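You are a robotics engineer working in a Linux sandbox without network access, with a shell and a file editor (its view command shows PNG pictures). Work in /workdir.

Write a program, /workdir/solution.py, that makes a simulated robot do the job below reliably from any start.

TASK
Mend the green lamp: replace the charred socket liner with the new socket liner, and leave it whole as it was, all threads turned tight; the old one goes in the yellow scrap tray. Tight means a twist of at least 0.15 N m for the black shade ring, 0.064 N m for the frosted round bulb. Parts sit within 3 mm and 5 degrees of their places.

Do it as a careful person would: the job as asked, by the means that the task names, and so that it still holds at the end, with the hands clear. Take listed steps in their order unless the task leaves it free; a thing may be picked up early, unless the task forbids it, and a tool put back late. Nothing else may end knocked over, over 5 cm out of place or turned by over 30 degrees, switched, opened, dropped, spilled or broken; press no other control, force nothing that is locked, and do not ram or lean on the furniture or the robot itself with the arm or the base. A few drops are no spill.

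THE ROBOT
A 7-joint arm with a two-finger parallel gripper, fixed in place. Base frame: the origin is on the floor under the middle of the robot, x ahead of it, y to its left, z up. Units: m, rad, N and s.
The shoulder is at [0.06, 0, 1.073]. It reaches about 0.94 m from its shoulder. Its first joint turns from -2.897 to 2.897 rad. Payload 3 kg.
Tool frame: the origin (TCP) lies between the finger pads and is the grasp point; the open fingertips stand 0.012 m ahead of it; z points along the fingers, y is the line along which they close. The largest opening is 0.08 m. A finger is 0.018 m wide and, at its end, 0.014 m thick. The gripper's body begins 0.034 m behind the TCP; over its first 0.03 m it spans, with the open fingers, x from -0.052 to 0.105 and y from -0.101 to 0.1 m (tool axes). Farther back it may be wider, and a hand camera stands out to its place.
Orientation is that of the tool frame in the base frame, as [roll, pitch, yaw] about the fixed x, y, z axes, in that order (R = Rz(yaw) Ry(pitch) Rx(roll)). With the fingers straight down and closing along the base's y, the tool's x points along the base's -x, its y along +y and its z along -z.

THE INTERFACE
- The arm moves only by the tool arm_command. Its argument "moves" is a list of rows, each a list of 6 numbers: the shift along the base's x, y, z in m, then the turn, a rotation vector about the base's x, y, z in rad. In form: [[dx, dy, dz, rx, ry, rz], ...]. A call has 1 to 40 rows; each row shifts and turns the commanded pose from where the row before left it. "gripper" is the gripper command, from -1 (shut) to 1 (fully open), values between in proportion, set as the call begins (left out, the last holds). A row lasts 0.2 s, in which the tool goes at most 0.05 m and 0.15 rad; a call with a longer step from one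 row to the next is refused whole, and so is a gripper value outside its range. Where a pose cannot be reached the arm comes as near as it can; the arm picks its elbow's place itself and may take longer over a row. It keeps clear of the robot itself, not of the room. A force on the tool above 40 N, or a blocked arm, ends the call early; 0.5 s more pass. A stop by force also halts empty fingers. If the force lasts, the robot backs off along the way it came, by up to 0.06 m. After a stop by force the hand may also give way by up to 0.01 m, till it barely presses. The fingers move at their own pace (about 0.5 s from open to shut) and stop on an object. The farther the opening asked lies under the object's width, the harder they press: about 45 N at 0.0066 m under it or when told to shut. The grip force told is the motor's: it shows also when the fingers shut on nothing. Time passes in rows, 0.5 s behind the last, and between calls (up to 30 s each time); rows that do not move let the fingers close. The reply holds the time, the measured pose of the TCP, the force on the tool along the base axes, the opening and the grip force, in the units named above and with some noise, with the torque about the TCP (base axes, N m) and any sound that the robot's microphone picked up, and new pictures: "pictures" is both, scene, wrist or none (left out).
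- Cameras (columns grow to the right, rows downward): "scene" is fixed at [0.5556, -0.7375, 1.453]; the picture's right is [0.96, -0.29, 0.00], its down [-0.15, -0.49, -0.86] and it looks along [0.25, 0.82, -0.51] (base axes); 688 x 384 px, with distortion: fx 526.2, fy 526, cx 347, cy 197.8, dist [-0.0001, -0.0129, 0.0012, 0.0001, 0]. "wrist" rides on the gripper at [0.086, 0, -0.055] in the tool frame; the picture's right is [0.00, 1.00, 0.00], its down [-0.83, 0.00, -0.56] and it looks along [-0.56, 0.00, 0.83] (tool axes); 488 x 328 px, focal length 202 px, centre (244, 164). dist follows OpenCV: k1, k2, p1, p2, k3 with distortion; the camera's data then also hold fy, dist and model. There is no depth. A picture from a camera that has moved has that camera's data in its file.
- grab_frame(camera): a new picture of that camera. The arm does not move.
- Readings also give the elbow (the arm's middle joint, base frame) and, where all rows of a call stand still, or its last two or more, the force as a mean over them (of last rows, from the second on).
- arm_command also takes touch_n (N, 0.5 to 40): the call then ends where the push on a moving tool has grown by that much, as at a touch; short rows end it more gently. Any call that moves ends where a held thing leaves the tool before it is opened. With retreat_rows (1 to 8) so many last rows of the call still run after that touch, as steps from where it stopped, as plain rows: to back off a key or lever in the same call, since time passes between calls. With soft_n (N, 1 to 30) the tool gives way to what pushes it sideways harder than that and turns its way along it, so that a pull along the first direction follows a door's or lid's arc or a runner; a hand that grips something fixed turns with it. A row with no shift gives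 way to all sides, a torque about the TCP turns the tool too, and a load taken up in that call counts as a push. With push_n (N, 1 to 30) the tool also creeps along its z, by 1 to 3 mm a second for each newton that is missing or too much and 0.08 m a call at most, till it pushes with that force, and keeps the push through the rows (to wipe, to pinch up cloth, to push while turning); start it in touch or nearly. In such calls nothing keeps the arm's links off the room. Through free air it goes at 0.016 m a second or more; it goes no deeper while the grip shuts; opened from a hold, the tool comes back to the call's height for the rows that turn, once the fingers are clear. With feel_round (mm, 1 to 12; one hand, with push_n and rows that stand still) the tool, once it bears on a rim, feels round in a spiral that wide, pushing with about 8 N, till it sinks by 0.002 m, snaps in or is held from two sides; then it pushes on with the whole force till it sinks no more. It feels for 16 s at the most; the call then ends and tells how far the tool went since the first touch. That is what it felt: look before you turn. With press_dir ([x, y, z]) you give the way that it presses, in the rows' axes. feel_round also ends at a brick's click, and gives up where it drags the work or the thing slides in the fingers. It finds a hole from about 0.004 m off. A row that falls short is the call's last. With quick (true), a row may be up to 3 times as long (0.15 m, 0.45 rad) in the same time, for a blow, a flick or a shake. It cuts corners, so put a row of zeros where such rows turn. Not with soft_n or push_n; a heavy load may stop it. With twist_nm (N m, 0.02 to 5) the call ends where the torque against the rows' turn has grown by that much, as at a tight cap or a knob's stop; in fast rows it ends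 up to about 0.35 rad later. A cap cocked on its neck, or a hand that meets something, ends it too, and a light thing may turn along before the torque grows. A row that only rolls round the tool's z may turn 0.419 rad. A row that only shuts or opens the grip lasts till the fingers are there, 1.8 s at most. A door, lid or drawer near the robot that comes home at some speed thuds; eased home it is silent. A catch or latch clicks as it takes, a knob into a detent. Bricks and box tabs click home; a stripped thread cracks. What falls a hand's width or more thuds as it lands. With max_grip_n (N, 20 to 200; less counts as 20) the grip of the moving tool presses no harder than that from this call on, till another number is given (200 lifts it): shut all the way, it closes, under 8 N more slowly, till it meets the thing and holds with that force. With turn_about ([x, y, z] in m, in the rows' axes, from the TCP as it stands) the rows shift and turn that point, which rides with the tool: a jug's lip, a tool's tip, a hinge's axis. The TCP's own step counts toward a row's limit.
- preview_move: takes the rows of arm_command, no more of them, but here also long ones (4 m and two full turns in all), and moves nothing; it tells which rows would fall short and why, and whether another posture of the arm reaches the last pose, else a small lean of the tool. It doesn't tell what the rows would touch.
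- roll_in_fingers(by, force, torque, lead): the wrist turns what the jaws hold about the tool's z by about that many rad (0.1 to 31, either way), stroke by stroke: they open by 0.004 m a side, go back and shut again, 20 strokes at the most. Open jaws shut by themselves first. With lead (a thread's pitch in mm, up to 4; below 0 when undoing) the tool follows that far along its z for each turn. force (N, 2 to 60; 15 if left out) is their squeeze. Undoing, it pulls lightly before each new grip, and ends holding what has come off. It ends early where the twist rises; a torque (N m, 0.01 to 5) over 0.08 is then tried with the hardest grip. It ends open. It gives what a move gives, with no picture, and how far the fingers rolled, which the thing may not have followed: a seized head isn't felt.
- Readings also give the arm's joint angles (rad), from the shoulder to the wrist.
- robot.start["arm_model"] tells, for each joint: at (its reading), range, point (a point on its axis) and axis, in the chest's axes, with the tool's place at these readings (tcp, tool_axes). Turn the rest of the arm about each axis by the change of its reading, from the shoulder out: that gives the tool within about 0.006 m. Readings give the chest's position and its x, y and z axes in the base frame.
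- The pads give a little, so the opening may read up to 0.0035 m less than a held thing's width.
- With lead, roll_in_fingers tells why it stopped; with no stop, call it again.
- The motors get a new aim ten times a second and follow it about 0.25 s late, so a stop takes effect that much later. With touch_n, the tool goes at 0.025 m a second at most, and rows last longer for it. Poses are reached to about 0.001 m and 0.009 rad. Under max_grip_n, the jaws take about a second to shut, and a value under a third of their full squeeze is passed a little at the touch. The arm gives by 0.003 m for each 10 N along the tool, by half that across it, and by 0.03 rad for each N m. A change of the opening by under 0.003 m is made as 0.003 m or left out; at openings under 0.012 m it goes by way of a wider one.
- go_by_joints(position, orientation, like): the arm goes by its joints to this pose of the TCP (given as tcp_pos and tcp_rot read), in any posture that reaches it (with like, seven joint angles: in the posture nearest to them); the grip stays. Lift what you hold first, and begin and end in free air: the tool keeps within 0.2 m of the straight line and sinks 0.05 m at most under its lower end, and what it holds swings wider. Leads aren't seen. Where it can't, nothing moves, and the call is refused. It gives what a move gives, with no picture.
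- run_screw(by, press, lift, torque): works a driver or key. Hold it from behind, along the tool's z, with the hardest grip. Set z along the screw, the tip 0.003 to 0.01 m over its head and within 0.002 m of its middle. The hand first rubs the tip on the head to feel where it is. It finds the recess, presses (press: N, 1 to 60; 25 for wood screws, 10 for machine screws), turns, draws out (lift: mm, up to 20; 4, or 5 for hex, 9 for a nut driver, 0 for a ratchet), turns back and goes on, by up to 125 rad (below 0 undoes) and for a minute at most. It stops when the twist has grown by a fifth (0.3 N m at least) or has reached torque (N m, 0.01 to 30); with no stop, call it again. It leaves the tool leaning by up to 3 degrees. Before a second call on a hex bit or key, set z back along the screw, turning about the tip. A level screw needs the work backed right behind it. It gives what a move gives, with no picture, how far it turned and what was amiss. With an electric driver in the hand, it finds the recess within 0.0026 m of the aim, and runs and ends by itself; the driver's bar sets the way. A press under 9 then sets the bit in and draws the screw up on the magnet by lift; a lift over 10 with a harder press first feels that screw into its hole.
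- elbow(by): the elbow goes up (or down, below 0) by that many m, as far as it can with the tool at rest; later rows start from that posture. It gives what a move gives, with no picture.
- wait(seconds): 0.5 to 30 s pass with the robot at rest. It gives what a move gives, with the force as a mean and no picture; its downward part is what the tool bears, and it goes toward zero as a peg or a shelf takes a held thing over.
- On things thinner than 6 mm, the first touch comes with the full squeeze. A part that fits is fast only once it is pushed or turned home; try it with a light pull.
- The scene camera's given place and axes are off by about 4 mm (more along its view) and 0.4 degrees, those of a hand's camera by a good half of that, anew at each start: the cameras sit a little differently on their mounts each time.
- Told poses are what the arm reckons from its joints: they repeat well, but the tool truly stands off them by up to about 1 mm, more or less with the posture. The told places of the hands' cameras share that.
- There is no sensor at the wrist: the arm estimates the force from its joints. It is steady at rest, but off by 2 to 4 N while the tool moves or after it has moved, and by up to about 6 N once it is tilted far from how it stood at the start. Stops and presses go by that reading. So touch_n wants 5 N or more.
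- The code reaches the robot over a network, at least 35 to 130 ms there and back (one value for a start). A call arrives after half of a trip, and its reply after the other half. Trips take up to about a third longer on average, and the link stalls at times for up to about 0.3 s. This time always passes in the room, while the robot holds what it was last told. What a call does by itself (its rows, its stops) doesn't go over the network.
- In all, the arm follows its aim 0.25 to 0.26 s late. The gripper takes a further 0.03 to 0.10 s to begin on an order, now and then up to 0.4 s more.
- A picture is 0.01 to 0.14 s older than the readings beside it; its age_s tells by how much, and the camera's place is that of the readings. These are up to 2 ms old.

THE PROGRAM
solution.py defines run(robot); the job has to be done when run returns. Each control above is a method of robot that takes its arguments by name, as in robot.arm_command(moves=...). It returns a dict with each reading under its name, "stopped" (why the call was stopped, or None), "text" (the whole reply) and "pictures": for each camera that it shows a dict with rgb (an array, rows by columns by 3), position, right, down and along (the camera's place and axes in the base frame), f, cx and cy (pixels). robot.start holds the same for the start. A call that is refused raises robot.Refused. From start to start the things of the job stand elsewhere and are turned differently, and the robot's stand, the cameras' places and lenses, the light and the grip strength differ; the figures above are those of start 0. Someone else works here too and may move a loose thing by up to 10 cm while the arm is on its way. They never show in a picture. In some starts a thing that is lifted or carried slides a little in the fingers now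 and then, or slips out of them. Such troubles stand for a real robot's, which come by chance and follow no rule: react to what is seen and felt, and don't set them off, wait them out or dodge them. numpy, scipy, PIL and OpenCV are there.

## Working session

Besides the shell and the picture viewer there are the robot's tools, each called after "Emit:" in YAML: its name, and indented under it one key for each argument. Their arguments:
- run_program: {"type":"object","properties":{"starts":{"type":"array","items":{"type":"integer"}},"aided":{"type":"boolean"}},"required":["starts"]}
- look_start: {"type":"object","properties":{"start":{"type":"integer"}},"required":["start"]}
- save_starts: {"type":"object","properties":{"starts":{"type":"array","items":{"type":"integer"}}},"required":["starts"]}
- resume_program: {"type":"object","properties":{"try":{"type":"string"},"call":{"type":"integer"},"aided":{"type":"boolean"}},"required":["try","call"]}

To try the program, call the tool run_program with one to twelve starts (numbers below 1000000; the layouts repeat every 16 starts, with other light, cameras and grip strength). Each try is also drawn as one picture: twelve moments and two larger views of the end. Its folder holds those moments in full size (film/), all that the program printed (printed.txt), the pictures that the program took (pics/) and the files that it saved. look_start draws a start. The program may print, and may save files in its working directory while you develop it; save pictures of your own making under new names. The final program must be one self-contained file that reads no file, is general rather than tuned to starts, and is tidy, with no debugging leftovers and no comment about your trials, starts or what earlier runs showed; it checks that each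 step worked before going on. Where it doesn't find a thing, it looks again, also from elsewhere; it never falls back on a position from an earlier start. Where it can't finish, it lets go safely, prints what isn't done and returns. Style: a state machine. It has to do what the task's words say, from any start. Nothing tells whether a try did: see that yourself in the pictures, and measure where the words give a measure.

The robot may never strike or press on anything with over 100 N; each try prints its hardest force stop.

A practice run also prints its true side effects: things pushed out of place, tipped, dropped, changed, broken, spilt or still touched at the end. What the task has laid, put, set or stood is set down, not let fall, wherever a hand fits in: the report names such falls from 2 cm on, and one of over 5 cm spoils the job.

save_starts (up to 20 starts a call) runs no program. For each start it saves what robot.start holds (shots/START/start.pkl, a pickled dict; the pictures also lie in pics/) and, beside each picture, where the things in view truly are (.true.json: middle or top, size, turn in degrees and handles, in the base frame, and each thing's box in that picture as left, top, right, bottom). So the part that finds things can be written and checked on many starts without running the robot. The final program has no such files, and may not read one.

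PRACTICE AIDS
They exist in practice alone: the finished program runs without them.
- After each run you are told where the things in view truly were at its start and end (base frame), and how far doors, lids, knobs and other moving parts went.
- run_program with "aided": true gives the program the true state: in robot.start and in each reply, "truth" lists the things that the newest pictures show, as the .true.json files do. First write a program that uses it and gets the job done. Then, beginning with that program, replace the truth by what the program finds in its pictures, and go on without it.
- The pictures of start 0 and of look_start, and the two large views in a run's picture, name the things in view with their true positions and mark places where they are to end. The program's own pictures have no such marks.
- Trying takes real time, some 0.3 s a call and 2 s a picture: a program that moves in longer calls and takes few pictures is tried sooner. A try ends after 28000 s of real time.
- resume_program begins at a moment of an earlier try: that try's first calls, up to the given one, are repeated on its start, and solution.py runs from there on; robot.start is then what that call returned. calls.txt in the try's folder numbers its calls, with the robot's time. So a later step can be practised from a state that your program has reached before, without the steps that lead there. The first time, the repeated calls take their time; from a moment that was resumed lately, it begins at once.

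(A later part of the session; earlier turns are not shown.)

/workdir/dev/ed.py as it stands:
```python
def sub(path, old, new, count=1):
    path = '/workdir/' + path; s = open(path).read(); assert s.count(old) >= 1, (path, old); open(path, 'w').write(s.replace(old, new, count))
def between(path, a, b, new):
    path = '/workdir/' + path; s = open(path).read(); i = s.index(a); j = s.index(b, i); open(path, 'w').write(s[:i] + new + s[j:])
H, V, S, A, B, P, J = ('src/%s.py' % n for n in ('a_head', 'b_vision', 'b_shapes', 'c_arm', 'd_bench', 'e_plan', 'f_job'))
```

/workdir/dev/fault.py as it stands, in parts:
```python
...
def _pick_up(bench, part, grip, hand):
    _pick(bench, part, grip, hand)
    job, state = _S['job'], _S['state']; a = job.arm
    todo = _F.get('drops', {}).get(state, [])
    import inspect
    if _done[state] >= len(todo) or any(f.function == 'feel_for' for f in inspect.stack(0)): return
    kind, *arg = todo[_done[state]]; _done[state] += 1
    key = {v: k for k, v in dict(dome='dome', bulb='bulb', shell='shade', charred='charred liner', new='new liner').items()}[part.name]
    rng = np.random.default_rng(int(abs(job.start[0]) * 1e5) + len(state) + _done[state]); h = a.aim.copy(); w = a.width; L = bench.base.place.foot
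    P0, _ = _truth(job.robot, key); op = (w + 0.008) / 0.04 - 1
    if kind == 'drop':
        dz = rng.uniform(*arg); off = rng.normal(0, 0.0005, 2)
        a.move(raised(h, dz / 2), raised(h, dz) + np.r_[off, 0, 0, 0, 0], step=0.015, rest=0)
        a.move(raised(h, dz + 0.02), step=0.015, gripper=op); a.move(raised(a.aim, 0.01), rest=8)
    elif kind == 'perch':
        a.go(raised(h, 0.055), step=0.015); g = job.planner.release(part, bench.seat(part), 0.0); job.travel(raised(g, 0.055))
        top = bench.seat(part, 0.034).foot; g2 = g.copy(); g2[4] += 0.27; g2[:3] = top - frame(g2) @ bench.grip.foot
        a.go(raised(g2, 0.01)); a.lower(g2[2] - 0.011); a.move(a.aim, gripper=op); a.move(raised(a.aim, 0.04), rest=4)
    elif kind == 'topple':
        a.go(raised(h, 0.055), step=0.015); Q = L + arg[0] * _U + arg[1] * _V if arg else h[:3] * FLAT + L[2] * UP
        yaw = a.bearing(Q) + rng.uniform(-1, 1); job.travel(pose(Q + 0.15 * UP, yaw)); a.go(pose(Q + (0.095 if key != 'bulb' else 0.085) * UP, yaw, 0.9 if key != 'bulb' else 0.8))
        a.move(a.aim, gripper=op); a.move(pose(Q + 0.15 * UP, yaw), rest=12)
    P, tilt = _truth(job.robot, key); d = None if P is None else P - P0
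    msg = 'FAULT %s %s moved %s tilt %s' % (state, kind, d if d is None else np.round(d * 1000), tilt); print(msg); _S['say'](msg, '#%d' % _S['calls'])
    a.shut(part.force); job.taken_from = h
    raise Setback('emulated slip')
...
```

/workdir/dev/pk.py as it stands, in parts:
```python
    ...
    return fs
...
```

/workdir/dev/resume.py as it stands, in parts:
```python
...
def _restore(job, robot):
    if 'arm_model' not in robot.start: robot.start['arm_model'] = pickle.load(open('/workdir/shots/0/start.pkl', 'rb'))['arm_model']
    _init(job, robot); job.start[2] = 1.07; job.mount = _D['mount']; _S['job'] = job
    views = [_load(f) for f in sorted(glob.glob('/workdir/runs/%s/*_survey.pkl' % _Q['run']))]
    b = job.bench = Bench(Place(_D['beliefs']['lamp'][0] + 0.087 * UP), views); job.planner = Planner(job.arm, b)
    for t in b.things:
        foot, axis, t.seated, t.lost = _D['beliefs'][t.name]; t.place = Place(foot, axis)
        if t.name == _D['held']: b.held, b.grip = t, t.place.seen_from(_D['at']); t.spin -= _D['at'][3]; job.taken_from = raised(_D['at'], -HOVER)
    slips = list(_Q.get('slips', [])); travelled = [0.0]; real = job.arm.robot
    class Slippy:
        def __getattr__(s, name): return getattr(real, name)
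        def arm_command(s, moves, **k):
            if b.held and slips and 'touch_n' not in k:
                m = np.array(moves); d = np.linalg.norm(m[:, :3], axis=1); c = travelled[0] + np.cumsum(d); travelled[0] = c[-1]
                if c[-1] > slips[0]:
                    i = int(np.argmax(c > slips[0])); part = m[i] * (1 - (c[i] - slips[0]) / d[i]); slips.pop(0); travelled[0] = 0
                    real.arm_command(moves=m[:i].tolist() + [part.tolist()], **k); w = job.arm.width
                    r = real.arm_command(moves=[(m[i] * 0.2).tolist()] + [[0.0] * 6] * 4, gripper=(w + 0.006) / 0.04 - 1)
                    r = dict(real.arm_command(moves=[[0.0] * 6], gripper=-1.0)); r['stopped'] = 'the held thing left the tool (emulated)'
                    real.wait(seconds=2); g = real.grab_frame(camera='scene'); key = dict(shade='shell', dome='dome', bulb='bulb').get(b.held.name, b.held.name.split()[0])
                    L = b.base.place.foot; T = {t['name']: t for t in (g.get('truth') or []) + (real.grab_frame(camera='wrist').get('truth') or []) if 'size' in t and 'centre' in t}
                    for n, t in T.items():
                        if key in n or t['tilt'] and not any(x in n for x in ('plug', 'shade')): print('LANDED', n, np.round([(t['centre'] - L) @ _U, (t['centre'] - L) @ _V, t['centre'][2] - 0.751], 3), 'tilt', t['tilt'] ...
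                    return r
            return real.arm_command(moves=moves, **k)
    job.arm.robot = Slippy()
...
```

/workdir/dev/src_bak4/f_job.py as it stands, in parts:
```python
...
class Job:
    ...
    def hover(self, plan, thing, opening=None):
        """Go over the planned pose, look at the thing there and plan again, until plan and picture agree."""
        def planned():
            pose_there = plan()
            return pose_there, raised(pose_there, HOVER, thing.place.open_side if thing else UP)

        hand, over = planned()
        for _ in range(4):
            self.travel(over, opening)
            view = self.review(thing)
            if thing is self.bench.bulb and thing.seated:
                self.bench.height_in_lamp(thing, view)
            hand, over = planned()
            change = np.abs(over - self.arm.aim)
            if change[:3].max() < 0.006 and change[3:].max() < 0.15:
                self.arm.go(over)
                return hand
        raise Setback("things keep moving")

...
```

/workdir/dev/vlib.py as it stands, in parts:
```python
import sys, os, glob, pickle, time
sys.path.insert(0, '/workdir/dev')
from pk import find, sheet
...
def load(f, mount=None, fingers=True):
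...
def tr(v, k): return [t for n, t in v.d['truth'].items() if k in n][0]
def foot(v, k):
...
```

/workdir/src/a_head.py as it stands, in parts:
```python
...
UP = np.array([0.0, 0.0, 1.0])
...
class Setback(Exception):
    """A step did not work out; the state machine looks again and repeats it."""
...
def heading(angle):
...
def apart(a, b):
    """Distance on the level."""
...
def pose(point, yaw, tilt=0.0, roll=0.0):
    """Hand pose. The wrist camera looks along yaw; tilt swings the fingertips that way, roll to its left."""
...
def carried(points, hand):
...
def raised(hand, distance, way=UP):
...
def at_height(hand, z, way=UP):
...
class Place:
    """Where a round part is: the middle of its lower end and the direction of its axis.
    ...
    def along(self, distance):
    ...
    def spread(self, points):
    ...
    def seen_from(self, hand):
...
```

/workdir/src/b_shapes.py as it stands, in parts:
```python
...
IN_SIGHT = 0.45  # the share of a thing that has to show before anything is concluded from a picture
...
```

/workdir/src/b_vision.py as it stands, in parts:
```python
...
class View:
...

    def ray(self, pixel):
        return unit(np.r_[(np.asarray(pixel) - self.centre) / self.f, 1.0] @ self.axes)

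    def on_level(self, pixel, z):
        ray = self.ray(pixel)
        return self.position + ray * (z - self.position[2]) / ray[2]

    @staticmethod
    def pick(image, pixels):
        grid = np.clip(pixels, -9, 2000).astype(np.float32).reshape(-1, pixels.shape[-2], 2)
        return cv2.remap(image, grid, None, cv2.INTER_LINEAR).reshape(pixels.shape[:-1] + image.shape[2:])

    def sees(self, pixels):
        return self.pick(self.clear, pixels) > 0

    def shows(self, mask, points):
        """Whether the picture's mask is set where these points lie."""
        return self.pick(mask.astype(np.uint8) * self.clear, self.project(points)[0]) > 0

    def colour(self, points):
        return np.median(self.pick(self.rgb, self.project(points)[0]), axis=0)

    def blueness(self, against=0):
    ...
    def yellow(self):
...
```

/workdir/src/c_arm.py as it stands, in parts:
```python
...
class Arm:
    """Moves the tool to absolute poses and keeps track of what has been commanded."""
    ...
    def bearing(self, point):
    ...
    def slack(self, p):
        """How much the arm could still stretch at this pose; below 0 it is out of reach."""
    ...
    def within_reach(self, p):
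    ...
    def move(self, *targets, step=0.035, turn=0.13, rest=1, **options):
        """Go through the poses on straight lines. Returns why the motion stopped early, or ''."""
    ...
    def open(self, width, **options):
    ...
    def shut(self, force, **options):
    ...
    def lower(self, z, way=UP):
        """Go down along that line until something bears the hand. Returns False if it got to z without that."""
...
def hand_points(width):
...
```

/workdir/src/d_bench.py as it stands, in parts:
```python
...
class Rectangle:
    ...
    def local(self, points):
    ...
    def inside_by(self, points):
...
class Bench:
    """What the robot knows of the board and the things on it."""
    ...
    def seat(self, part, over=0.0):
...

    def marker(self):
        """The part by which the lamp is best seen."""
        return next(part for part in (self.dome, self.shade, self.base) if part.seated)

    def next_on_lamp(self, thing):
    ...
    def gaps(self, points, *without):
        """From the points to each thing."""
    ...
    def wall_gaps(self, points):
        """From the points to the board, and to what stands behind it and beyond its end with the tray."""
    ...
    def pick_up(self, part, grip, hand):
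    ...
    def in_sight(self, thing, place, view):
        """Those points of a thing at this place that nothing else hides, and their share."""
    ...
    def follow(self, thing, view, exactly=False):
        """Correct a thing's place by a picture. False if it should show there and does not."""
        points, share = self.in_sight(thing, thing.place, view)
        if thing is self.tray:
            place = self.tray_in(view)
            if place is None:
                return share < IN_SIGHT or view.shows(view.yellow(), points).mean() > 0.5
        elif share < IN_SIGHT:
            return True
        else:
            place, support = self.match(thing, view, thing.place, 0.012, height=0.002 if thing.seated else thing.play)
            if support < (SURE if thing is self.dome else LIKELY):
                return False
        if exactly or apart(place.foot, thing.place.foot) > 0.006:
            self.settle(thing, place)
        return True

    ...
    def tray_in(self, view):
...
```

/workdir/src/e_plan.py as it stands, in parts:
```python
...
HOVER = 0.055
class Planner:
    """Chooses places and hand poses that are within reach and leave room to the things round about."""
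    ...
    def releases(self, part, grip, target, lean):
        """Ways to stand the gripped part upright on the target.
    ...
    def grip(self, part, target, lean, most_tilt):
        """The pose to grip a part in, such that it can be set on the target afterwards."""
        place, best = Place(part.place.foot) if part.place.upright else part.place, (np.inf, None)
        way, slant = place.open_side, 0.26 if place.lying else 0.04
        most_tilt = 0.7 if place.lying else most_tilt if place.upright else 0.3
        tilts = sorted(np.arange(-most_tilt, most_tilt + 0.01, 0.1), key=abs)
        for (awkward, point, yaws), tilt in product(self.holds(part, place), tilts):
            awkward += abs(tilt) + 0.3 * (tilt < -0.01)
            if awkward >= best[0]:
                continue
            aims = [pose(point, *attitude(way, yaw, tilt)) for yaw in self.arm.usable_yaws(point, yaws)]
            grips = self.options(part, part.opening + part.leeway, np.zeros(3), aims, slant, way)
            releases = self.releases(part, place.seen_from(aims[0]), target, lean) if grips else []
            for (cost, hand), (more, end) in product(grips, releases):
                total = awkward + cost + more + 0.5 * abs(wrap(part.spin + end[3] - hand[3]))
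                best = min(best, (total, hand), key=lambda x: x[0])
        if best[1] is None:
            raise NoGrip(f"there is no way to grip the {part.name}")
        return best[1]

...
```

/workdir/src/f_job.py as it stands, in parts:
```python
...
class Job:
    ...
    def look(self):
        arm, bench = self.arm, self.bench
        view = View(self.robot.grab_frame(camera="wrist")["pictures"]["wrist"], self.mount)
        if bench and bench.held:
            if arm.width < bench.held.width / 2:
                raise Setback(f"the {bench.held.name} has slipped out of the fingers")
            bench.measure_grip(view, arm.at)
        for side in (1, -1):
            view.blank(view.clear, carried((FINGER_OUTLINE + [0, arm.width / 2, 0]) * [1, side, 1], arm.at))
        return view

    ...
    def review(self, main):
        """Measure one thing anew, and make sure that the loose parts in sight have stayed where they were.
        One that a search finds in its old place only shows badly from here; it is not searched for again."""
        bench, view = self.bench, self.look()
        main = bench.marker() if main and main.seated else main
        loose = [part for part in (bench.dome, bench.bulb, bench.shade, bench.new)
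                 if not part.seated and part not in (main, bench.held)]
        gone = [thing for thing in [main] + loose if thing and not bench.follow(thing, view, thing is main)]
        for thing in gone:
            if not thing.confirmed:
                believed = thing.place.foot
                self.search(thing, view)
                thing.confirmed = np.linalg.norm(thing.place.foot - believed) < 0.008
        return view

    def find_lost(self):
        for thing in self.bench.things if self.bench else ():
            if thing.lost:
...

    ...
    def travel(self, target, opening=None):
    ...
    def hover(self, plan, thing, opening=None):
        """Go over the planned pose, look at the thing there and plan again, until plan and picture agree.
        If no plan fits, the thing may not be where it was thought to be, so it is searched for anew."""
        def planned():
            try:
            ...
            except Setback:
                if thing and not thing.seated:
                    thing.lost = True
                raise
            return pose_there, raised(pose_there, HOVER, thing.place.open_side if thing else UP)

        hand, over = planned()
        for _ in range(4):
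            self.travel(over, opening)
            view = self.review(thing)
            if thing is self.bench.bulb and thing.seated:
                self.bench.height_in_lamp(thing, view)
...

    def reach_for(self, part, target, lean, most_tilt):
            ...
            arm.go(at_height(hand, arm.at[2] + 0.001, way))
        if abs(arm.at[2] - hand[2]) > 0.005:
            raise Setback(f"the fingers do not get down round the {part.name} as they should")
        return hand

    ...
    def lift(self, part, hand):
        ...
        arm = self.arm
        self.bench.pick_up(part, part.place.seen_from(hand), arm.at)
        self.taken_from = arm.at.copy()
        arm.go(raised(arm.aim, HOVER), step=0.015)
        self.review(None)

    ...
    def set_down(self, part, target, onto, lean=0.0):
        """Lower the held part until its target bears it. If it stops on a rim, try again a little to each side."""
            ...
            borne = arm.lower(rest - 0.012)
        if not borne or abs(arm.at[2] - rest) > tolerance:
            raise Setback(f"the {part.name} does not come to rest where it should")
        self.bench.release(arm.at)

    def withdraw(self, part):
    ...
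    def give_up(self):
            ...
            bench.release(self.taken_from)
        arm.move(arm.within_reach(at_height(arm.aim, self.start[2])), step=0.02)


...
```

```bash
cd /workdir; cat > dev/e44.py <<'EOF'
from ed import *
sub(B, "return share < IN_SIGHT or view.shows(view.yellow(), points).mean() > 0.5", "return share < IN_SIGHT")
sub(B, '''        points, share = self.in_sight(thing, thing.place, view)
        if thing is self.tray:
            place = self.tray_in(view)
            if place is None:
                return share < IN_SIGHT
        elif share < IN_SIGHT:
            return True
        else:
''', '''        if self.in_sight(thing, thing.place, view)[1] < IN_SIGHT:
            return True
        if thing is self.tray:
            place = self.tray_in(view)
            if place is None:
                return False
        else:
''')
sub(J, '''        """Go over the planned pose, look at the thing there and plan again, until plan and picture agree.
        If no plan fits, the thing may not be where it was thought to be, so it is searched for anew."""
''', '''        """Go over the planned pose, look at the thing there and plan again, until plan and picture agree."""
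''')
sub(J, '''                if thing and not thing.seated:
                    thing.lost = True
                raise
''', '''                self.doubt(thing)
                raise
''')
sub(J, '''    def find_lost(self):
''', '''    @staticmethod
    def doubt(thing):
        """A thing that gives trouble may not be where it was thought to be. The lamp is measured at each step."""
        if thing and not thing.seated:
            thing.lost = True

    def find_lost(self):
''')
sub(J, '''> tolerance:
            raise Setback(f"the {part.name} does not come to rest''', '''> tolerance:
            self.doubt(onto)
            raise Setback(f"the {part.name} does not come to rest''')
sub(J, '''        if abs(arm.at[2] - hand[2]) > 0.005:
            raise''', '''        if abs(arm.at[2] - hand[2]) > 0.005:
            self.doubt(part)
            raise''')
sub(J, '''        self.bench.pick_up(part, part.place.seen_from(hand), arm.at)
        self.taken_from = arm.at.copy()
''', '''        self.taken_from = part.place
        self.bench.pick_up(part, part.place.seen_from(hand), arm.at)
''')
between(J, '''        arm, bench = self.arm, self.bench
        if bench and bench.held:
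            self.travel(raised(self.taken_from''', '''        arm.move(arm.within_reach(at_height(arm.aim, self.start[2])), step=0.02)''', '''        arm, part = self.arm, self.bench and self.bench.held
        if part:
            try:
                self.set_down(part, lambda: self.taken_from, None, 0.5)
            except Setback:
                arm.lower(self.bench.level)
            self.withdraw(part)
''')
sub('dev/fault.py', "a.shut(part.force); job.taken_from = h", "a.shut(part.force)")
sub('dev/resume.py', "job.taken_from = raised(_D['at'], -HOVER)", "job.taken_from = Place(t.place.foot - HOVER * UP)")
EOF
cd dev && python e44.py && cd .. && sed -n '/def give_up/,/^def run/p' src/f_job.py; sed -n '/def follow/,/def height_in/p' src/d_bench.py
cat > dev/faults.json <<'EOF'
{"drops": {"old_liner_out": [["drop", 0.03, 0.05]], "new_liner_in": [["drop", 0.03, 0.05]], "bulb_in": [["drop", 0.03, 0.05]], "dome_off": [["drop", 0.03, 0.05]]},
 "moved": ["dome_off:dome", "old_liner_out:scrap tray", "shade_on:lamp", "shade_off:shade", "dome_on:lamp"]}
EOF
sh dev/build.sh dev/hook.py dev/fault.py
```

```text
    def give_up(self):
        """Set what is still held back where it came from, and draw the hand away."""
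        arm, part = self.arm, self.bench and self.bench.held
        if part:
            try:
                self.set_down(part, lambda: self.taken_from, None, 0.5)
            except Setback:
                arm.lower(self.bench.level)
            self.withdraw(part)
        arm.move(arm.within_reach(at_height(arm.aim, self.start[2])), step=0.02)


def run(robot):
    def follow(self, thing, view, exactly=False):
        """Correct a thing's place by a picture. False if it should show there and does not."""
        if self.in_sight(thing, thing.place, view)[1] < IN_SIGHT:
            return True
        if thing is self.tray:
            place = self.tray_in(view)
            if place is None:
                return False
        else:
            place, support = self.match(thing, view, thing.place, 0.012, height=0.002 if thing.seated else thing.play)
            if support < (SURE if thing is self.dome else LIKELY):
                return False
        if exactly or apart(place.foot, thing.place.foot) > 0.006:
            self.settle(thing, place)
        return True

    def height_in_lamp(self, part, view, least=LIKELY):
1489 solution.py
```

Emit:
run_program:
  starts: [79,75,82,83]
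  aided: true

```text
start 79: the program ran to its end; ended at 667 s after 346 calls; force stops 0; side effects: none; picture: runs/113_start79/film.png
truly, at the start (base frame, m): new socket liner middle [0.506, 0.619, 0.768], turned -64.0 degrees; green enamel shade middle [0.636, 0.509, 0.831], turned -45.0 degrees; opal lamp dome middle [0.636, 0.509, 0.886], turned -45.0 degrees; yellow scrap tray top [0.783, 0.348, 0.755], turned 45.0 degrees
truly, at the end (base frame, m): green enamel shade middle [0.636, 0.509, 0.831], turned -55.0 degrees; opal lamp dome middle [0.686, 0.657, 0.798], turned -47.0 degrees; brass socket shell middle [0.636, 0.509, 0.825], turned -55.0 degrees; black shade ring middle [0.636, 0.509, 0.827], turned -62.0 degrees; frosted round bulb middle [0.636, 0.509, 0.861], turned 90.0 degrees; charred socket liner middle [0.782, 0.349, 0.772], turned -44.0 degrees; yellow scrap tray top [0.784, 0.348, 0.755], turned 45.0 degrees; green lamp base middle [0.636, 0.509, 0.795], turned -46.0 degrees; lamp repair board middle [0.682, 0.569, 0.754], turned -45.0 degrees; brown lamp plug middle [0.781, 0.495, 0.758], turned 45.0 degrees; brown lamp cord middle [0.826, 0.477, 0.754]
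n 0.00
MOVED shade_off:shade [-0.07  -0.059  0.   ]
t=195 shade_off searched shade: [0.566 0.45  0.804] -> [0.637 0.509 0.804] lean 0.00
t=234 shade_off searched dome: [0.612 0.679 0.75 ] -> [0.612 0.678 0.749] lean 0.00
FAULT old_liner_out drop moved [ 0.  0. -1.] tilt 0
t=254 Trying to put the charred liner in the scrap tray: emulated slip
t=275 old_liner_out searched charred liner: [0.635 0.509 0.876] -> [0.635 0.509 0.804] lean 0.00
MOVED old_liner_out:scrap tray [ 0.049 -0.029  0.   ]
t=293 old_liner_out searched scrap tray: [0.832 0.317 0.75 ] -> [0.782 0.348 0.75 ] lean 0.00
FAULT new_liner_in drop moved [ 0.  0. -1.] tilt 0
t=327 Trying to fit the new liner: emulated slip
t=331 new_liner_in searched new liner: [0.506 0.619 0.813] -> [0.505 0.619 0.752] lean 0.00
MOVED shade_on:lamp [0.019 0.013 0.   ]
t=399 Trying to put the shell back, with shade and ring: the shade does not come to rest where it should
t=430 Trying to put the shell back, with shade and ring: the shade does not come to rest where it should
t=434 shade_on searched lamp: [0.655 0.522 0.75 ] -> [0.636 0.509 0.75 ] lean 0.00
FAULT bulb_in drop moved [0. 1. 0.] tilt 0
t=510 Trying to screw the bulb in tight: emulated slip
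t=514 bulb_in searched bulb: [0.698 0.41  0.81 ] -> [0.699 0.41  0.75 ] lean 0.00
t=625 Trying to put the dome back: the fingers have not closed on the dome
t=630 dome_on searched dome: [0.612 0.678 0.749] -> [0.685 0.657 0.75 ] lean 0.01
t=630 Trying to put the dome back: there is no way to grip the dome
t=637 dome_on searched dome: [0.685 0.657 0.75 ] -> [0.685 0.656 0.75 ] lean 0.01
t=637 Trying to put the dome back: there is no way to grip the dome
t=644 dome_on searched dome: [0.685 0.656 0.75 ] -> [0.685 0.656 0.75 ] lean 0.01
t=644 Trying to put the dome back: there is no way to grip the dome
t=648 dome_on searched dome: [0.685 0.656 0.75 ] -> [0.685 0.656 0.749] lean 0.01
t=648 Trying to put the dome back: there is no way to grip the dome
t=653 dome_on searched dome: [0.685 0.656 0.749] -> [0.685 0.656 0.75 ] lean 0.01
t=653 Trying to put the dome back: there is no way to grip the dome
t=657 dome_on searched dome: [0.685 0.656 0.75 ] -> [0.685 0.656 0.749] lean 0.01
t=657 Trying to put the dome back: there is no way to grip the dome
t=661 dome_on searched dome: [0.685 0.656 0.749] -> [0.685 0.656 0.75 ] lean 0.01
t=661 Trying to put the dome back: there is no way to grip the dome
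Not done: put the dome back; check the lamp and the tray
t=667 calls 346 pics 63

start 75: the program ran to its end; ended at 400 s after 201 calls; force stops 0; side effects: none; picture: runs/113_start75/film.png
truly, at the start (base frame, m): new socket liner middle [0.564, 0.558, 0.768], turned 57.0 degrees; green enamel shade middle [0.707, 0.438, 0.831], turned -45.0 degrees; opal lamp dome middle [0.707, 0.438, 0.886], turned -45.0 degrees; yellow scrap tray top [0.854, 0.277, 0.755], turned 45.0 degrees
truly, at the end (base frame, m): new socket liner middle [0.706, 0.439, 0.822], turned 54.0 degrees; green enamel shade middle [0.464, 0.617, 0.777], turned -45.0 degrees; opal lamp dome middle [0.681, 0.61, 0.798], turned -45.0 degrees; brass socket shell middle [0.464, 0.617, 0.77], turned -45.0 degrees; black shade ring middle [0.464, 0.617, 0.772], turned -45.0 degrees; frosted round bulb middle [0.769, 0.34, 0.789], turned -1.0 degrees; charred socket liner middle [0.855, 0.277, 0.772], turned -41.0 degrees; yellow scrap tray top [0.854, 0.277, 0.755], turned 45.0 degrees; green lamp base middle [0.707, 0.438, 0.795], turned -45.0 degrees; lamp repair board middle [0.753, 0.498, 0.754], turned -45.0 degrees
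MOVED dome_off:dome [0.061 0.008 0.   ]
t=38 dome_off searched dome: [0.768 0.446 0.837] -> [0.708 0.439 0.837] lean 0.00
FAULT dome_off drop moved [1. 0. 0.] tilt 0
t=55 Trying to take the dome off: emulated slip
t=58 dome_off searched dome: [0.707 0.438 0.903] -> [0.708 0.439 0.837] lean 0.00
MOVED shade_off:shade [ 0.021 -0.091  0.   ]
t=201 shade_off searched shade: [0.728 0.348 0.804] -> [0.707 0.439 0.804] lean 0.00
FAULT old_liner_out drop moved [ 0.  0. -1.] tilt 0
t=254 Trying to put the charred liner in the scrap tray: emulated slip
t=277 old_liner_out searched charred liner: [0.706 0.44  0.864] -> [0.707 0.439 0.804] lean 0.00
MOVED old_liner_out:scrap tray [ 0.068 -0.038  0.   ]
t=288 Trying to put the charred liner in the scrap tray: there is no way to set the charred liner down
t=291 old_liner_out searched scrap tray: [0.922 0.239 0.75 ] -> [0.855 0.276 0.75 ] lean 0.00
FAULT new_liner_in drop moved [ 0.  0. -1.] tilt 0
t=324 Trying to fit the new liner: emulated slip
t=328 new_liner_in searched new liner: [0.564 0.558 0.81 ] -> [0.564 0.558 0.751] lean 0.00
MOVED shade_on:lamp [0.061 0.008 0.   ]
t=366 Trying to put the shell back, with shade and ring: there is no way to set the shade down
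t=371 Trying to put the shell back, with shade and ring: there is no way to set the shade down
t=374 Trying to put the shell back, with shade and ring: there is no way to set the shade down
t=377 Trying to put the shell back, with shade and ring: there is no way to set the shade down
t=379 Trying to put the shell back, with shade and ring: there is no way to set the shade down
t=380 Trying to put the shell back, with shade and ring: there is no way to set the shade down
t=382 Trying to put the shell back, with shade and ring: there is no way to set the shade down
t=383 Trying to put the shell back, with shade and ring: there is no way to set the shade down
Not done: put the shell back, with shade and ring; press the shell home and tighten the ring; screw the bulb in tight; put the dome back; check the lamp and the tray
t=400 calls 201 pics 41

start 82: the program ran to its end; ended at 624 s after 392 calls; force stops 0; side effects: none; picture: runs/113_start82/film.png
truly, at the start (base frame, m): new socket liner middle [0.566, 0.47, 0.768], turned -62.0 degrees; green enamel shade middle [0.636, 0.368, 0.831], turned -45.0 degrees; opal lamp dome middle [0.636, 0.368, 0.886], turned -45.0 degrees; yellow scrap tray top [0.783, 0.206, 0.755], turned 45.0 degrees
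truly, at the end (base frame, m): new socket liner middle [0.637, 0.369, 0.822], turned -52.0 degrees; green enamel shade middle [0.684, 0.514, 0.777], turned -43.0 degrees; opal lamp dome middle [0.457, 0.527, 0.798], turned -45.0 degrees; brass socket shell middle [0.684, 0.514, 0.77], turned -43.0 degrees; black shade ring middle [0.684, 0.514, 0.772], turned -41.0 degrees; frosted round bulb middle [0.699, 0.269, 0.789], turned 133.0 degrees; charred socket liner middle [0.784, 0.207, 0.772], turned -41.0 degrees; yellow scrap tray top [0.784, 0.207, 0.755], turned 45.0 degrees; lamp repair board middle [0.682, 0.428, 0.754], turned -45.0 degrees; green lamp base middle [0.637, 0.369, 0.795], turned -45.0 degrees; brown lamp plug middle [0.781, 0.353, 0.758], turned 45.0 degrees; brown lamp cord middle [0.827, 0.336, 0.754]; yellow scrap tray middle [0.784, 0.207, 0.762], turned -45.0 degrees
MOVED dome_off:dome [-0.016 -0.064  0.   ]
t=30 dome_off searched dome: [0.621 0.304 0.837] -> [0.637 0.368 0.837] lean 0.00
FAULT dome_off drop moved [-1. -1.  0.] tilt 0
t=47 Trying to take the dome off: emulated slip
t=50 dome_off searched dome: [0.637 0.369 0.913] -> [0.637 0.368 0.838] lean 0.00
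MOVED shade_off:shade [0.003 0.071 0.   ]
t=193 shade_off searched shade: [0.639 0.439 0.804] -> [0.636 0.368 0.804] lean 0.00
FAULT old_liner_out drop moved [ 0.  0. -1.] tilt 0
t=242 Trying to put the charred liner in the scrap tray: emulated slip
t=264 old_liner_out searched charred liner: [0.637 0.368 0.875] -> [0.637 0.368 0.804] lean 0.00
MOVED old_liner_out:scrap tray [0.033 0.028 0.   ]
FAULT new_liner_in drop moved [ 1.  2. -1.] tilt 0
t=307 Trying to fit the new liner: emulated slip
t=311 new_liner_in searched new liner: [0.566 0.471 0.825] -> [0.567 0.472 0.751] lean 0.00
MOVED shade_on:lamp [-0.016 -0.064  0.   ]
t=379 Trying to put the shell back, with shade and ring: the shade does not come to rest where it should
t=413 Trying to put the shell back, with shade and ring: the shade does not come to rest where it should
t=445 Trying to put the shell back, with shade and ring: the shade does not come to rest where it should
t=476 Trying to put the shell back, with shade and ring: the shade does not come to rest where it should
t=508 Trying to put the shell back, with shade and ring: the shade does not come to rest where it should
t=541 Trying to put the shell back, with shade and ring: the shade does not come to rest where it should
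t=573 Trying to put the shell back, with shade and ring: the shade does not come to rest where it should
t=604 Trying to put the shell back, with shade and ring: the shade does not come to rest where it should
Not done: put the shell back, with shade and ring; press the shell home and tighten the ring; screw the bulb in tight; put the dome back; check the lamp and the tray
t=624 calls 392 pics 50

start 83: the program ran to its end; ended at 688 s after 403 calls; force stops 0; side effects: none; picture: runs/113_start83/film.png
truly, at the start (base frame, m): new socket liner middle [0.507, 0.429, 0.768], turned -43.0 degrees; green enamel shade middle [0.53, 0.332, 0.831], turned -45.0 degrees; opal lamp dome middle [0.53, 0.332, 0.886], turned -45.0 degrees; yellow scrap tray top [0.677, 0.171, 0.755], turned 45.0 degrees
truly, at the end (base frame, m): new socket liner middle [0.528, 0.332, 0.822], turned -56.0 degrees; green enamel shade middle [0.386, 0.412, 0.777], turned -46.0 degrees; opal lamp dome middle [0.477, 0.546, 0.798], turned -45.0 degrees; brass socket shell middle [0.386, 0.412, 0.77], turned -46.0 degrees; black shade ring middle [0.386, 0.412, 0.772], turned -45.0 degrees; frosted round bulb middle [0.592, 0.234, 0.789], turned 134.0 degrees; charred socket liner middle [0.678, 0.171, 0.772], turned -43.0 degrees; yellow scrap tray top [0.677, 0.171, 0.755], turned 45.0 degrees; green lamp base middle [0.529, 0.332, 0.795], turned -45.0 degrees; lamp repair board middle [0.576, 0.392, 0.754], turned -45.0 degrees
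MOVED dome_off:dome [ 0.058 -0.018  0.   ]
t=34 dome_off searched dome: [0.59  0.315 0.839] -> [0.531 0.332 0.839] lean 0.00
t=66 dome_off searched new liner: [0.508 0.429 0.753] -> [0.508 0.429 0.753] lean 0.00
FAULT dome_off drop moved [-1. -1.  0.] tilt 0
t=82 Trying to take the dome off: emulated slip
t=87 dome_off searched dome: [0.532 0.333 0.904] -> [0.531 0.333 0.839] lean 0.00
MOVED shade_off:shade [0.054 0.076 0.   ]
t=230 shade_off searched shade: [0.586 0.409 0.806] -> [0.532 0.332 0.806] lean 0.00
FAULT old_liner_out drop moved [ 0.  0. -1.] tilt 0
t=280 Trying to put the charred liner in the scrap tray: emulated slip
t=304 old_liner_out searched charred liner: [0.531 0.333 0.868] -> [0.531 0.333 0.806] lean 0.00
MOVED old_liner_out:scrap tray [-0.001  0.032  0.   ]
FAULT new_liner_in drop moved [ 0.  0. -1.] tilt 0
t=348 Trying to fit the new liner: emulated slip
t=352 new_liner_in searched new liner: [0.508 0.428 0.832] -> [0.508 0.43  0.753] lean 0.00
MOVED shade_on:lamp [ 0.058 -0.018  0.   ]
t=424 Trying to put the shell back, with shade and ring: the shade does not come to rest where it should
t=460 Trying to put the shell back, with shade and ring: the shade does not come to rest where it should
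t=493 Trying to put the shell back, with shade and ring: the shade does not come to rest where it should
t=528 Trying to put the shell back, with shade and ring: the shade does not come to rest where it should
t=561 Trying to put the shell back, with shade and ring: the shade does not come to rest where it should
t=596 Trying to put the shell back, with shade and ring: the shade does not come to rest where it should
t=632 Trying to put the shell back, with shade and ring: the shade does not come to rest where it should
t=668 Trying to put the shell back, with shade and ring: the shade does not come to rest where it should
Not done: put the shell back, with shade and ring; press the shell home and tighten the ring; screw the bulb in tight; put the dome back; check the lamp and the tray
t=688 calls 403 pics 53
```

```bash
cd /workdir; sed -n '/DOME_ON/,$p' runs/113_start79/log.txt | cut -c1-190 | head -24; grep -n "mount" runs/113_start79/log.txt | cut -c1-250; grep -h -B3 -A3 "searched\|SEARCH dome" runs/089_start67/log.txt | cut -c1-150 | head -20; grep -h "searched" runs/089_start70/printed.txt runs/089_start67/printed.txt runs/0[4-8]*/printed.txt 2>/dev/null | grep -v "check\|liner" | awk '{print}' | head -20
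```

```text
  617 DOME_ON #314
  620   look 56 #316 [0.611, 0.678, 0.891, 1.051, 0.501, -0.004] w 0.0499
  620       match dome 0.08 [-1.9 -5.4  0.8] lean 0.001
  620     review dome | err base [-0.4, -0.4, -0.6] dome [-64.1, 17.6, -2.1]
  625   SETBACK the fingers have not closed on the dome
  627       #320 wait [0.6113, 0.6776, 0.8356] -2.091 w 0.0 F [1.6, -0.3, -1.6] Mz 0.04 
  630   look 57 #323 [0.612, 0.677, 0.89, 1.051, 0.501, -0.004] w 0.012
  630   SEARCH dome [0.612 0.678 0.749]
  630       match dome 0.00 [0. 0. 0.] lean 0.000
  630   found [0.685 0.657 0.75 ]
  630 DOME_ON #323
  630   SETBACK there is no way to grip the dome
  634       #324 wait [0.6117, 0.6775, 0.8906] -2.091 w 0.012 F [1.6, -1.8, -1.5] Mz 0.06 
  637   look 58 #327 [0.612, 0.678, 0.946, 1.051, 0.501, -0.004] w 0.024
  637   SEARCH dome [0.685 0.657 0.75 ]
  637       match dome 0.00 [0. 0. 0.] lean 0.000
  637   found [0.685 0.656 0.75 ]
  637 DOME_ON #327
  637   SETBACK there is no way to grip the dome
  641       #328 wait [0.6117, 0.6779, 0.946] -2.091 w 0.024 F [0.6, -0.6, -1.2] Mz 0.03 
  644   look 59 #331 [0.612, 0.678, 1.001, 1.051, 0.501, -0.004] w 0.036
  644   SEARCH dome [0.685 0.656 0.75 ]
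  644       match dome 0.00 [0. 0. 0.] lean 0.000
  644   found [0.685 0.656 0.75 ]
9:   19   mount [ 1.4  1.9  1.6 -1.8  1.4 -0.4] lamp [0.6358 0.5089 0.7504] | scrap tray [ 0.22  -0.011  0.75 ] | bulb block [ 0.114 -0.027  0.75 ] | new liner [-0.169 -0.014  0.751]
  458   SETBACK a move was stopped: stopped in row 4: the held thing left the tool; the commanded pose is now the measured one
  459       #187 wait [0.4992, 0.551, 0.892] -1.965 w 0.0 F [0.2, 0.8, -0.2] Mz 0.06 
  462   look 40 #190 [0.5, 0.551, 0.947, 1.177, 0.005, -0.002] w 0.012
  462   SEARCH dome [0.499 0.551 0.805]
  462       match dome 0.00 [0. 0. 0.] lean 0.000
  462   found [0.498 0.552 0.751]
  462 DOME_ON #190
t=281 shade_on searched shade: [0.645 0.477 0.805] -> [0.643 0.477 0.75 ] lean 0.02
t=462 dome_on searched dome: [0.499 0.551 0.805] -> [0.498 0.552 0.751] lean 0.00
t=154 bulb_out searched bulb: [0.6   0.332 0.895] -> [0.601 0.333 0.83 ] lean 0.00
t=501 bulb_in searched bulb: [0.729 0.29  0.847] -> [0.669 0.298 0.756] lean 1.22
t=178 bulb_out searched bulb block: [0.681 0.34  0.753] -> [0.771 0.34  0.753] lean 0.00
t=169 bulb_out searched bulb block: [0.583 0.227 0.751] -> [0.558 0.269 0.751] lean 0.00
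t=392 shade_on searched shade: [0.389 0.457 0.75 ] -> [0.396 0.531 0.752] lean 0.00
t=492 bulb_in searched bulb: [0.558 0.268 0.83 ] -> [0.558 0.264 0.752] lean 0.00
t=616 dome_on searched dome: [0.546 0.551 0.751] -> [0.543 0.511 0.751] lean 0.00
t=226 shade_off searched shade: [0.594 0.521 0.862] -> [0.624 0.496 0.746] lean 0.00
t=275 shade_off searched shade: [0.624 0.496 0.746] -> [0.622 0.494 0.748] lean 0.00
t=321 shade_off searched shade: [0.622 0.494 0.748] -> [0.622 0.494 0.749] lean 0.00
t=380 shade_off searched shade: [0.622 0.494 0.749] -> [0.622 0.494 0.75 ] lean 0.00
t=422 shade_off searched shade: [0.622 0.494 0.75 ] -> [0.622 0.494 0.749] lean 0.00
t=469 shade_off searched shade: [0.622 0.494 0.749] -> [0.622 0.495 0.749] lean 0.00
t=513 shade_off searched shade: [0.622 0.495 0.749] -> [0.622 0.494 0.749] lean 0.00
t=554 shade_off searched shade: [0.622 0.494 0.749] -> [0.622 0.494 0.749] lean 0.00
t=602 shade_off searched shade: [0.622 0.494 0.749] -> [0.624 0.496 0.748] lean 0.00
t=651 shade_off searched shade: [0.624 0.496 0.748] -> [0.623 0.494 0.749] lean 0.00
t=696 shade_off searched shade: [0.623 0.494 0.749] -> [0.622 0.494 0.75 ] lean 0.00
```

```bash
cd /workdir; cat > /tmp/v.py <<'EOF'
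import sys; sys.path.insert(0, '/workdir/dev')
from vlib import *
fs = sorted(glob.glob('/workdir/runs/113_start79/*_dome_on.pkl'))[:2]
ims = []
for f in fs:
    v = load(f); im = cv2.convertScaleAbs(v.d['pic']['rgb'][:, :, ::-1], alpha=1.3)
    cv2.putText(im, v.name, (3, 14), 0, 0.45, (255, 255, 0), 1); ims.append(im); print(v.name, tr(v, 'dome')['centre'], v.d['at'])
cv2.imwrite('/tmp/o.png', np.hstack(ims))
EOF
python /tmp/v.py
```

```text
start79/56_dome_on [0.676, 0.66, 0.798] [ 0.61  0.68  0.89  1.05  0.5  -0.  ]
start79/57_dome_on [0.686, 0.657, 0.798] [ 0.61  0.68  0.89  1.05  0.5  -0.  ]
```

View /tmp/o.png

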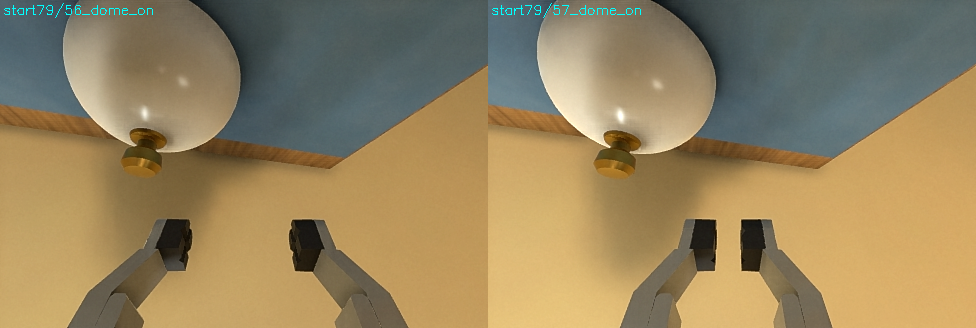

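```bash
cd /workdir; cat > dev/v32.py <<'EOF'
from vlib import *
class R: pass
rng = np.random.default_rng(0)
runs = sorted(glob.glob('/workdir/runs/089_*')) + ['/workdir/runs/113_start79', '/workdir/runs/112_start77']
r = R(); r.start = pickle.load(open('/workdir/shots/0/start.pkl', 'rb'))
TILTS = dict(dome=(0.6, 0.9, 1.1), shade=(0.1, 0.3, 0.5), new=(0.6, 0.9, 1.1))
for run in runs[int(sys.argv[1])::2]:
    fs = sorted(glob.glob(run + '/[0-9]*.pkl')); last = pickle.load(open(fs[9], 'rb')); out = []
    views = [load(f, last['mount']) for f in fs if 'survey' in f]
    B = Bench(Place(last['beliefs']['lamp'][0] + 0.087 * UP), views); A = Arm(r); P = Planner(A, B)
    for key, tag in (('dome', 'dome_on'), ('shade', 'shade_on'), ('new', 'new_liner_in')):
        d = pickle.load(open([f for f in fs if tag in f][0], 'rb'))
        for t in B.things:
            ft, ax, t.seated, t.lost = d['beliefs'][t.name]; t.place = Place(ft, ax)
        part = getattr(B, key); home = part.place.foot.copy(); A.aim = d['at']; n = 0; ok = np.zeros(3, int)
        while n < 10:
            p = home + heading(rng.uniform(0, 6.3)) * rng.uniform(0.05, 0.1)
            if B.board.inside_by(p) < 0.6 * part.shape.radius or min(B.gaps(Place(p).spread(part.shape.points), part)) < 0.005: continue
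            n += 1; part.place = Place(p)
            for k, tilt in enumerate(TILTS[key]):
                try: P.grip(part, B.seat(part), 0.0, tilt); ok[k:] += 1; break
                except NoGrip: pass
        out.append('%s r%.2f %s' % (key, apart(home, A.shoulder), ok))
    print(run[-7:], 'lamp r%.2f' % apart(B.base.place.foot, A.shoulder), 'half', B.board.half.round(3), *out, flush=True)
EOF
cd dev; export OMP_NUM_THREADS=1 OPENBLAS_NUM_THREADS=1; (timeout 540 python v32.py 0 > /tmp/a0 2>&1 &) ; timeout 540 python v32.py 1 > /tmp/a1 2>&1; sleep 25; cat /tmp/a0 /tmp/a1
```

```text
start59 lamp r0.78 half [0.32 0.15] dome r0.87 [6 7 7] shade r0.74 [10 10 10] new r0.75 [10 10 10]
start65 lamp r0.63 half [0.32 0.15] dome r0.69 [10 10 10] shade r0.57 [10 10 10] new r0.69 [10 10 10]
start67 lamp r0.58 half [0.32 0.15] dome r0.70 [10 10 10] shade r0.52 [10 10 10] new r0.62 [10 10 10]
start69 lamp r0.77 half [0.32 0.15] dome r0.86 [3 4 4] shade r0.80 [ 6 10 10] new r0.75 [10 10 10]
start71 lamp r0.57 half [0.32 0.15] dome r0.63 [10 10 10] shade r0.70 [10 10 10] new r0.54 [10 10 10]
start75 lamp r0.78 half [0.32 0.15] dome r0.87 [6 8 8] shade r0.74 [10 10 10] new r0.75 [10 10 10]
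start79 lamp r0.77 half [0.32 0.15] dome r0.87 [5 6 6] shade r0.76 [10 10 10] new r0.76 [10 10 10]
start64 lamp r0.65 half [0.32 0.15] dome r0.75 [10 10 10] shade r0.76 [10 10 10] new r0.66 [10 10 10]
start66 lamp r0.68 half [0.32 0.15] dome r0.65 [10 10 10] shade r0.81 [ 4  7 10] new r0.69 [10 10 10]
start68 lamp r0.77 half [0.32 0.15] dome r0.88 [7 7 7] shade r0.76 [ 9 10 10] new r0.75 [10 10 10]
start70 lamp r0.63 half [0.32 0.15] dome r0.72 [10 10 10] shade r0.75 [10 10 10] new r0.62 [10 10 10]
start72 lamp r0.63 half [0.32 0.15] dome r0.64 [10 10 10] shade r0.75 [10 10 10] new r0.53 [10 10 10]
start76 lamp r0.79 half [0.32 0.15] dome r0.86 [8 8 8] shade r0.81 [ 8  8 10] new r0.73 [10 10 10]
start77 lamp r0.67 half [0.32 0.15] dome r0.77 [10 10 10] shade r0.81 [ 8 10 10] new r0.72 [10 10 10]
```

```bash
cd /workdir; cat > dev/e45.py <<'EOF'
from ed import *
sub(P, '''        """The pose to grip a part in, such that it can be set on the target afterwards."""
''', '''        """The pose to grip a part in, such that it can be set on the target afterwards.
        As a last resort, the hand is tilted farther to reach a part that stands loose."""
''')
sub(P, '''        tilts = sorted(np.arange(-most_tilt, most_tilt + 0.01, 0.1), key=abs)
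''', '''        tilts = sorted(np.arange(-most_tilt, most_tilt + 0.01 + 0.5 * (place.upright and not part.seated), 0.1), key=abs)
''')
sub(P, '''            awkward += abs(tilt) + 0.3 * (tilt < -0.01)
''', '''            awkward += abs(tilt) + 0.3 * (tilt < -0.01) + 40 * (tilt > most_tilt + 0.01)
''')
sub(J, '''        hand, over = planned()
        for _ in range(4):
''', '''        hand, over = planned()
        if thing:
            self.bench.stand_in(thing).confirmed = False
        for _ in range(4):
''')
sub(J, '''        main = bench.marker() if main and main.seated else main
''', '''        main = main and bench.stand_in(main)
''')
sub(J, '''    @staticmethod
    def doubt(thing):
        """A thing that gives trouble may not be where it was thought to be. The lamp is measured at each step."""
        if thing and not thing.seated:
            thing.lost = True
''', '''    def doubt(self, thing):
        """A thing that gives trouble may not be where it was thought to be, so it is searched for anew."""
        if thing:
            self.bench.stand_in(thing).lost = True
''')
sub(B, '''    def marker(self):
        """The part by which the lamp is best seen."""
        return next(part for part in (self.dome, self.shade, self.base) if part.seated)
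''', '''    def stand_in(self, thing):
        """What to look for to find a thing: for a part of the lamp, the one that shows best."""
        return next(part for part in (self.dome, self.shade, self.base) if part.seated) if thing.seated else thing
''')
sub(J, "it is not searched for again.", "no more time is spent on it.")
EOF
cd dev && python e45.py && grep -n "marker" ../src/*.py *.py | grep -v "^e[0-9]" | cut -c1-100; cat > v33.py <<'EOF'
from vlib import *
class R: pass
r = R(); r.start = pickle.load(open('/workdir/shots/0/start.pkl', 'rb'))
run = '/workdir/runs/113_start79'
fs = sorted(glob.glob(run + '/[0-9]*.pkl')); last = pickle.load(open(fs[9], 'rb'))
views = [load(f, last['mount']) for f in fs if 'survey' in f]
B = Bench(Place(last['beliefs']['lamp'][0] + 0.087 * UP), views); A = Arm(r); P = Planner(A, B)
d = pickle.load(open([f for f in fs if 'dome_on' in f][0], 'rb'))
for t in B.things:
    ft, ax, t.seated, t.lost = d['beliefs'][t.name]; t.place = Place(ft, ax)
A.aim = d['at']; np.set_printoptions(precision=3)
for p in ([0.685, 0.656], [0.62, 0.72], [0.64, 0.71], [0.66, 0.71], [0.58, 0.76]):
    B.dome.place = Place([*p, 0.751]); print(p, 'r %.3f' % apart(p, A.shoulder), 'v %.3f' % B.board.local(B.dome.place.foot)[1], end=' ')
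    try: print(P.grip(B.dome, B.seat(B.dome), 0.0, 0.6))
    except NoGrip: print('none')
    for t in (0.6, 0.9, 1.1, 1.3):
        h = pose(B.dome.place.along(0.087), A.bearing(p), t); pts = carried(hand_points(0.05), h)
        print('    t', t, 'slack %.3f %.3f' % (A.slack(h), A.slack(raised(h, HOVER))), 'gap %.3f' % min(B.gaps(pts, B.dome)), np.array(B.wall_gaps(pts)), 'releases', len(P.releases(B.dome, B.dome.place.seen_from(h), B.seat(B.dome), 0.0)))
EOF
python v33.py
```

```text
final_v1.py:615:    def marker(self):
final_v1.py:1028:        main = bench.marker() if main and main.seated else main
v10.py:11:        marker=B.dome if B.dome.seated else B.shade if B.shade.seated else B.base
v10.py:13:            if t is held or (t.seated and t is not marker and not tag.startswith(('bulb_ho
[0.685, 0.656] r 0.906 v 0.065 [0.685 0.656 0.838 0.654 0.8   0.   ]
    t 0.6 slack -0.009 -0.003 gap -0.001 [0.07  0.093 0.296] releases 26
    t 0.9 slack 0.005 0.017 gap -0.008 [0.038 0.099 0.296] releases 26
    t 1.1 slack 0.000 0.015 gap -0.015 [0.019 0.099 0.296] releases 24
    t 1.3 slack -0.016 0.002 gap -0.016 [0.003 0.1   0.296] releases 24
[0.62, 0.72] r 0.912 v 0.065 none
    t 0.6 slack -0.015 -0.009 gap 0.030 [0.07  0.092 0.38 ] releases 26
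    t 0.9 slack -0.001 0.011 gap 0.030 [0.038 0.095 0.378] releases 26
    t 1.1 slack -0.006 0.009 gap 0.013 [0.019 0.096 0.377] releases 24
    t 1.3 slack -0.022 -0.004 gap 0.005 [0.003 0.096 0.377] releases 24
[0.64, 0.71] r 0.917 v 0.072 none
    t 0.6 slack -0.020 -0.013 gap 0.030 [0.07  0.085 0.36 ] releases 26
    t 0.9 slack -0.005 0.006 gap 0.022 [0.038 0.089 0.359] releases 26
    t 1.1 slack -0.010 0.005 gap 0.006 [0.019 0.089 0.358] releases 24
    t 1.3 slack -0.026 -0.008 gap -0.000 [0.003 0.09  0.358] releases 24
[0.66, 0.71] r 0.930 v 0.086 none
    t 0.6 slack -0.032 -0.026 gap 0.030 [0.07  0.072 0.347] releases 26
    t 0.9 slack -0.018 -0.006 gap 0.021 [0.038 0.076 0.346] releases 26
    t 1.1 slack -0.022 -0.008 gap 0.001 [0.019 0.076 0.346] releases 24
    t 1.3 slack -0.038 -0.021 gap -0.001 [0.003 0.077 0.346] releases 24
[0.58, 0.76] r 0.921 v 0.065 none
    t 0.6 slack -0.024 -0.017 gap 0.030 [0.07  0.091 0.433] releases 26
    t 0.9 slack -0.009 0.002 gap 0.030 [0.038 0.093 0.43 ] releases 26
    t 1.1 slack -0.014 0.001 gap 0.030 [0.019 0.093 0.429] releases 24
    t 1.3 slack -0.030 -0.012 gap 0.030 [0.003 0.094 0.428] releases 24
```

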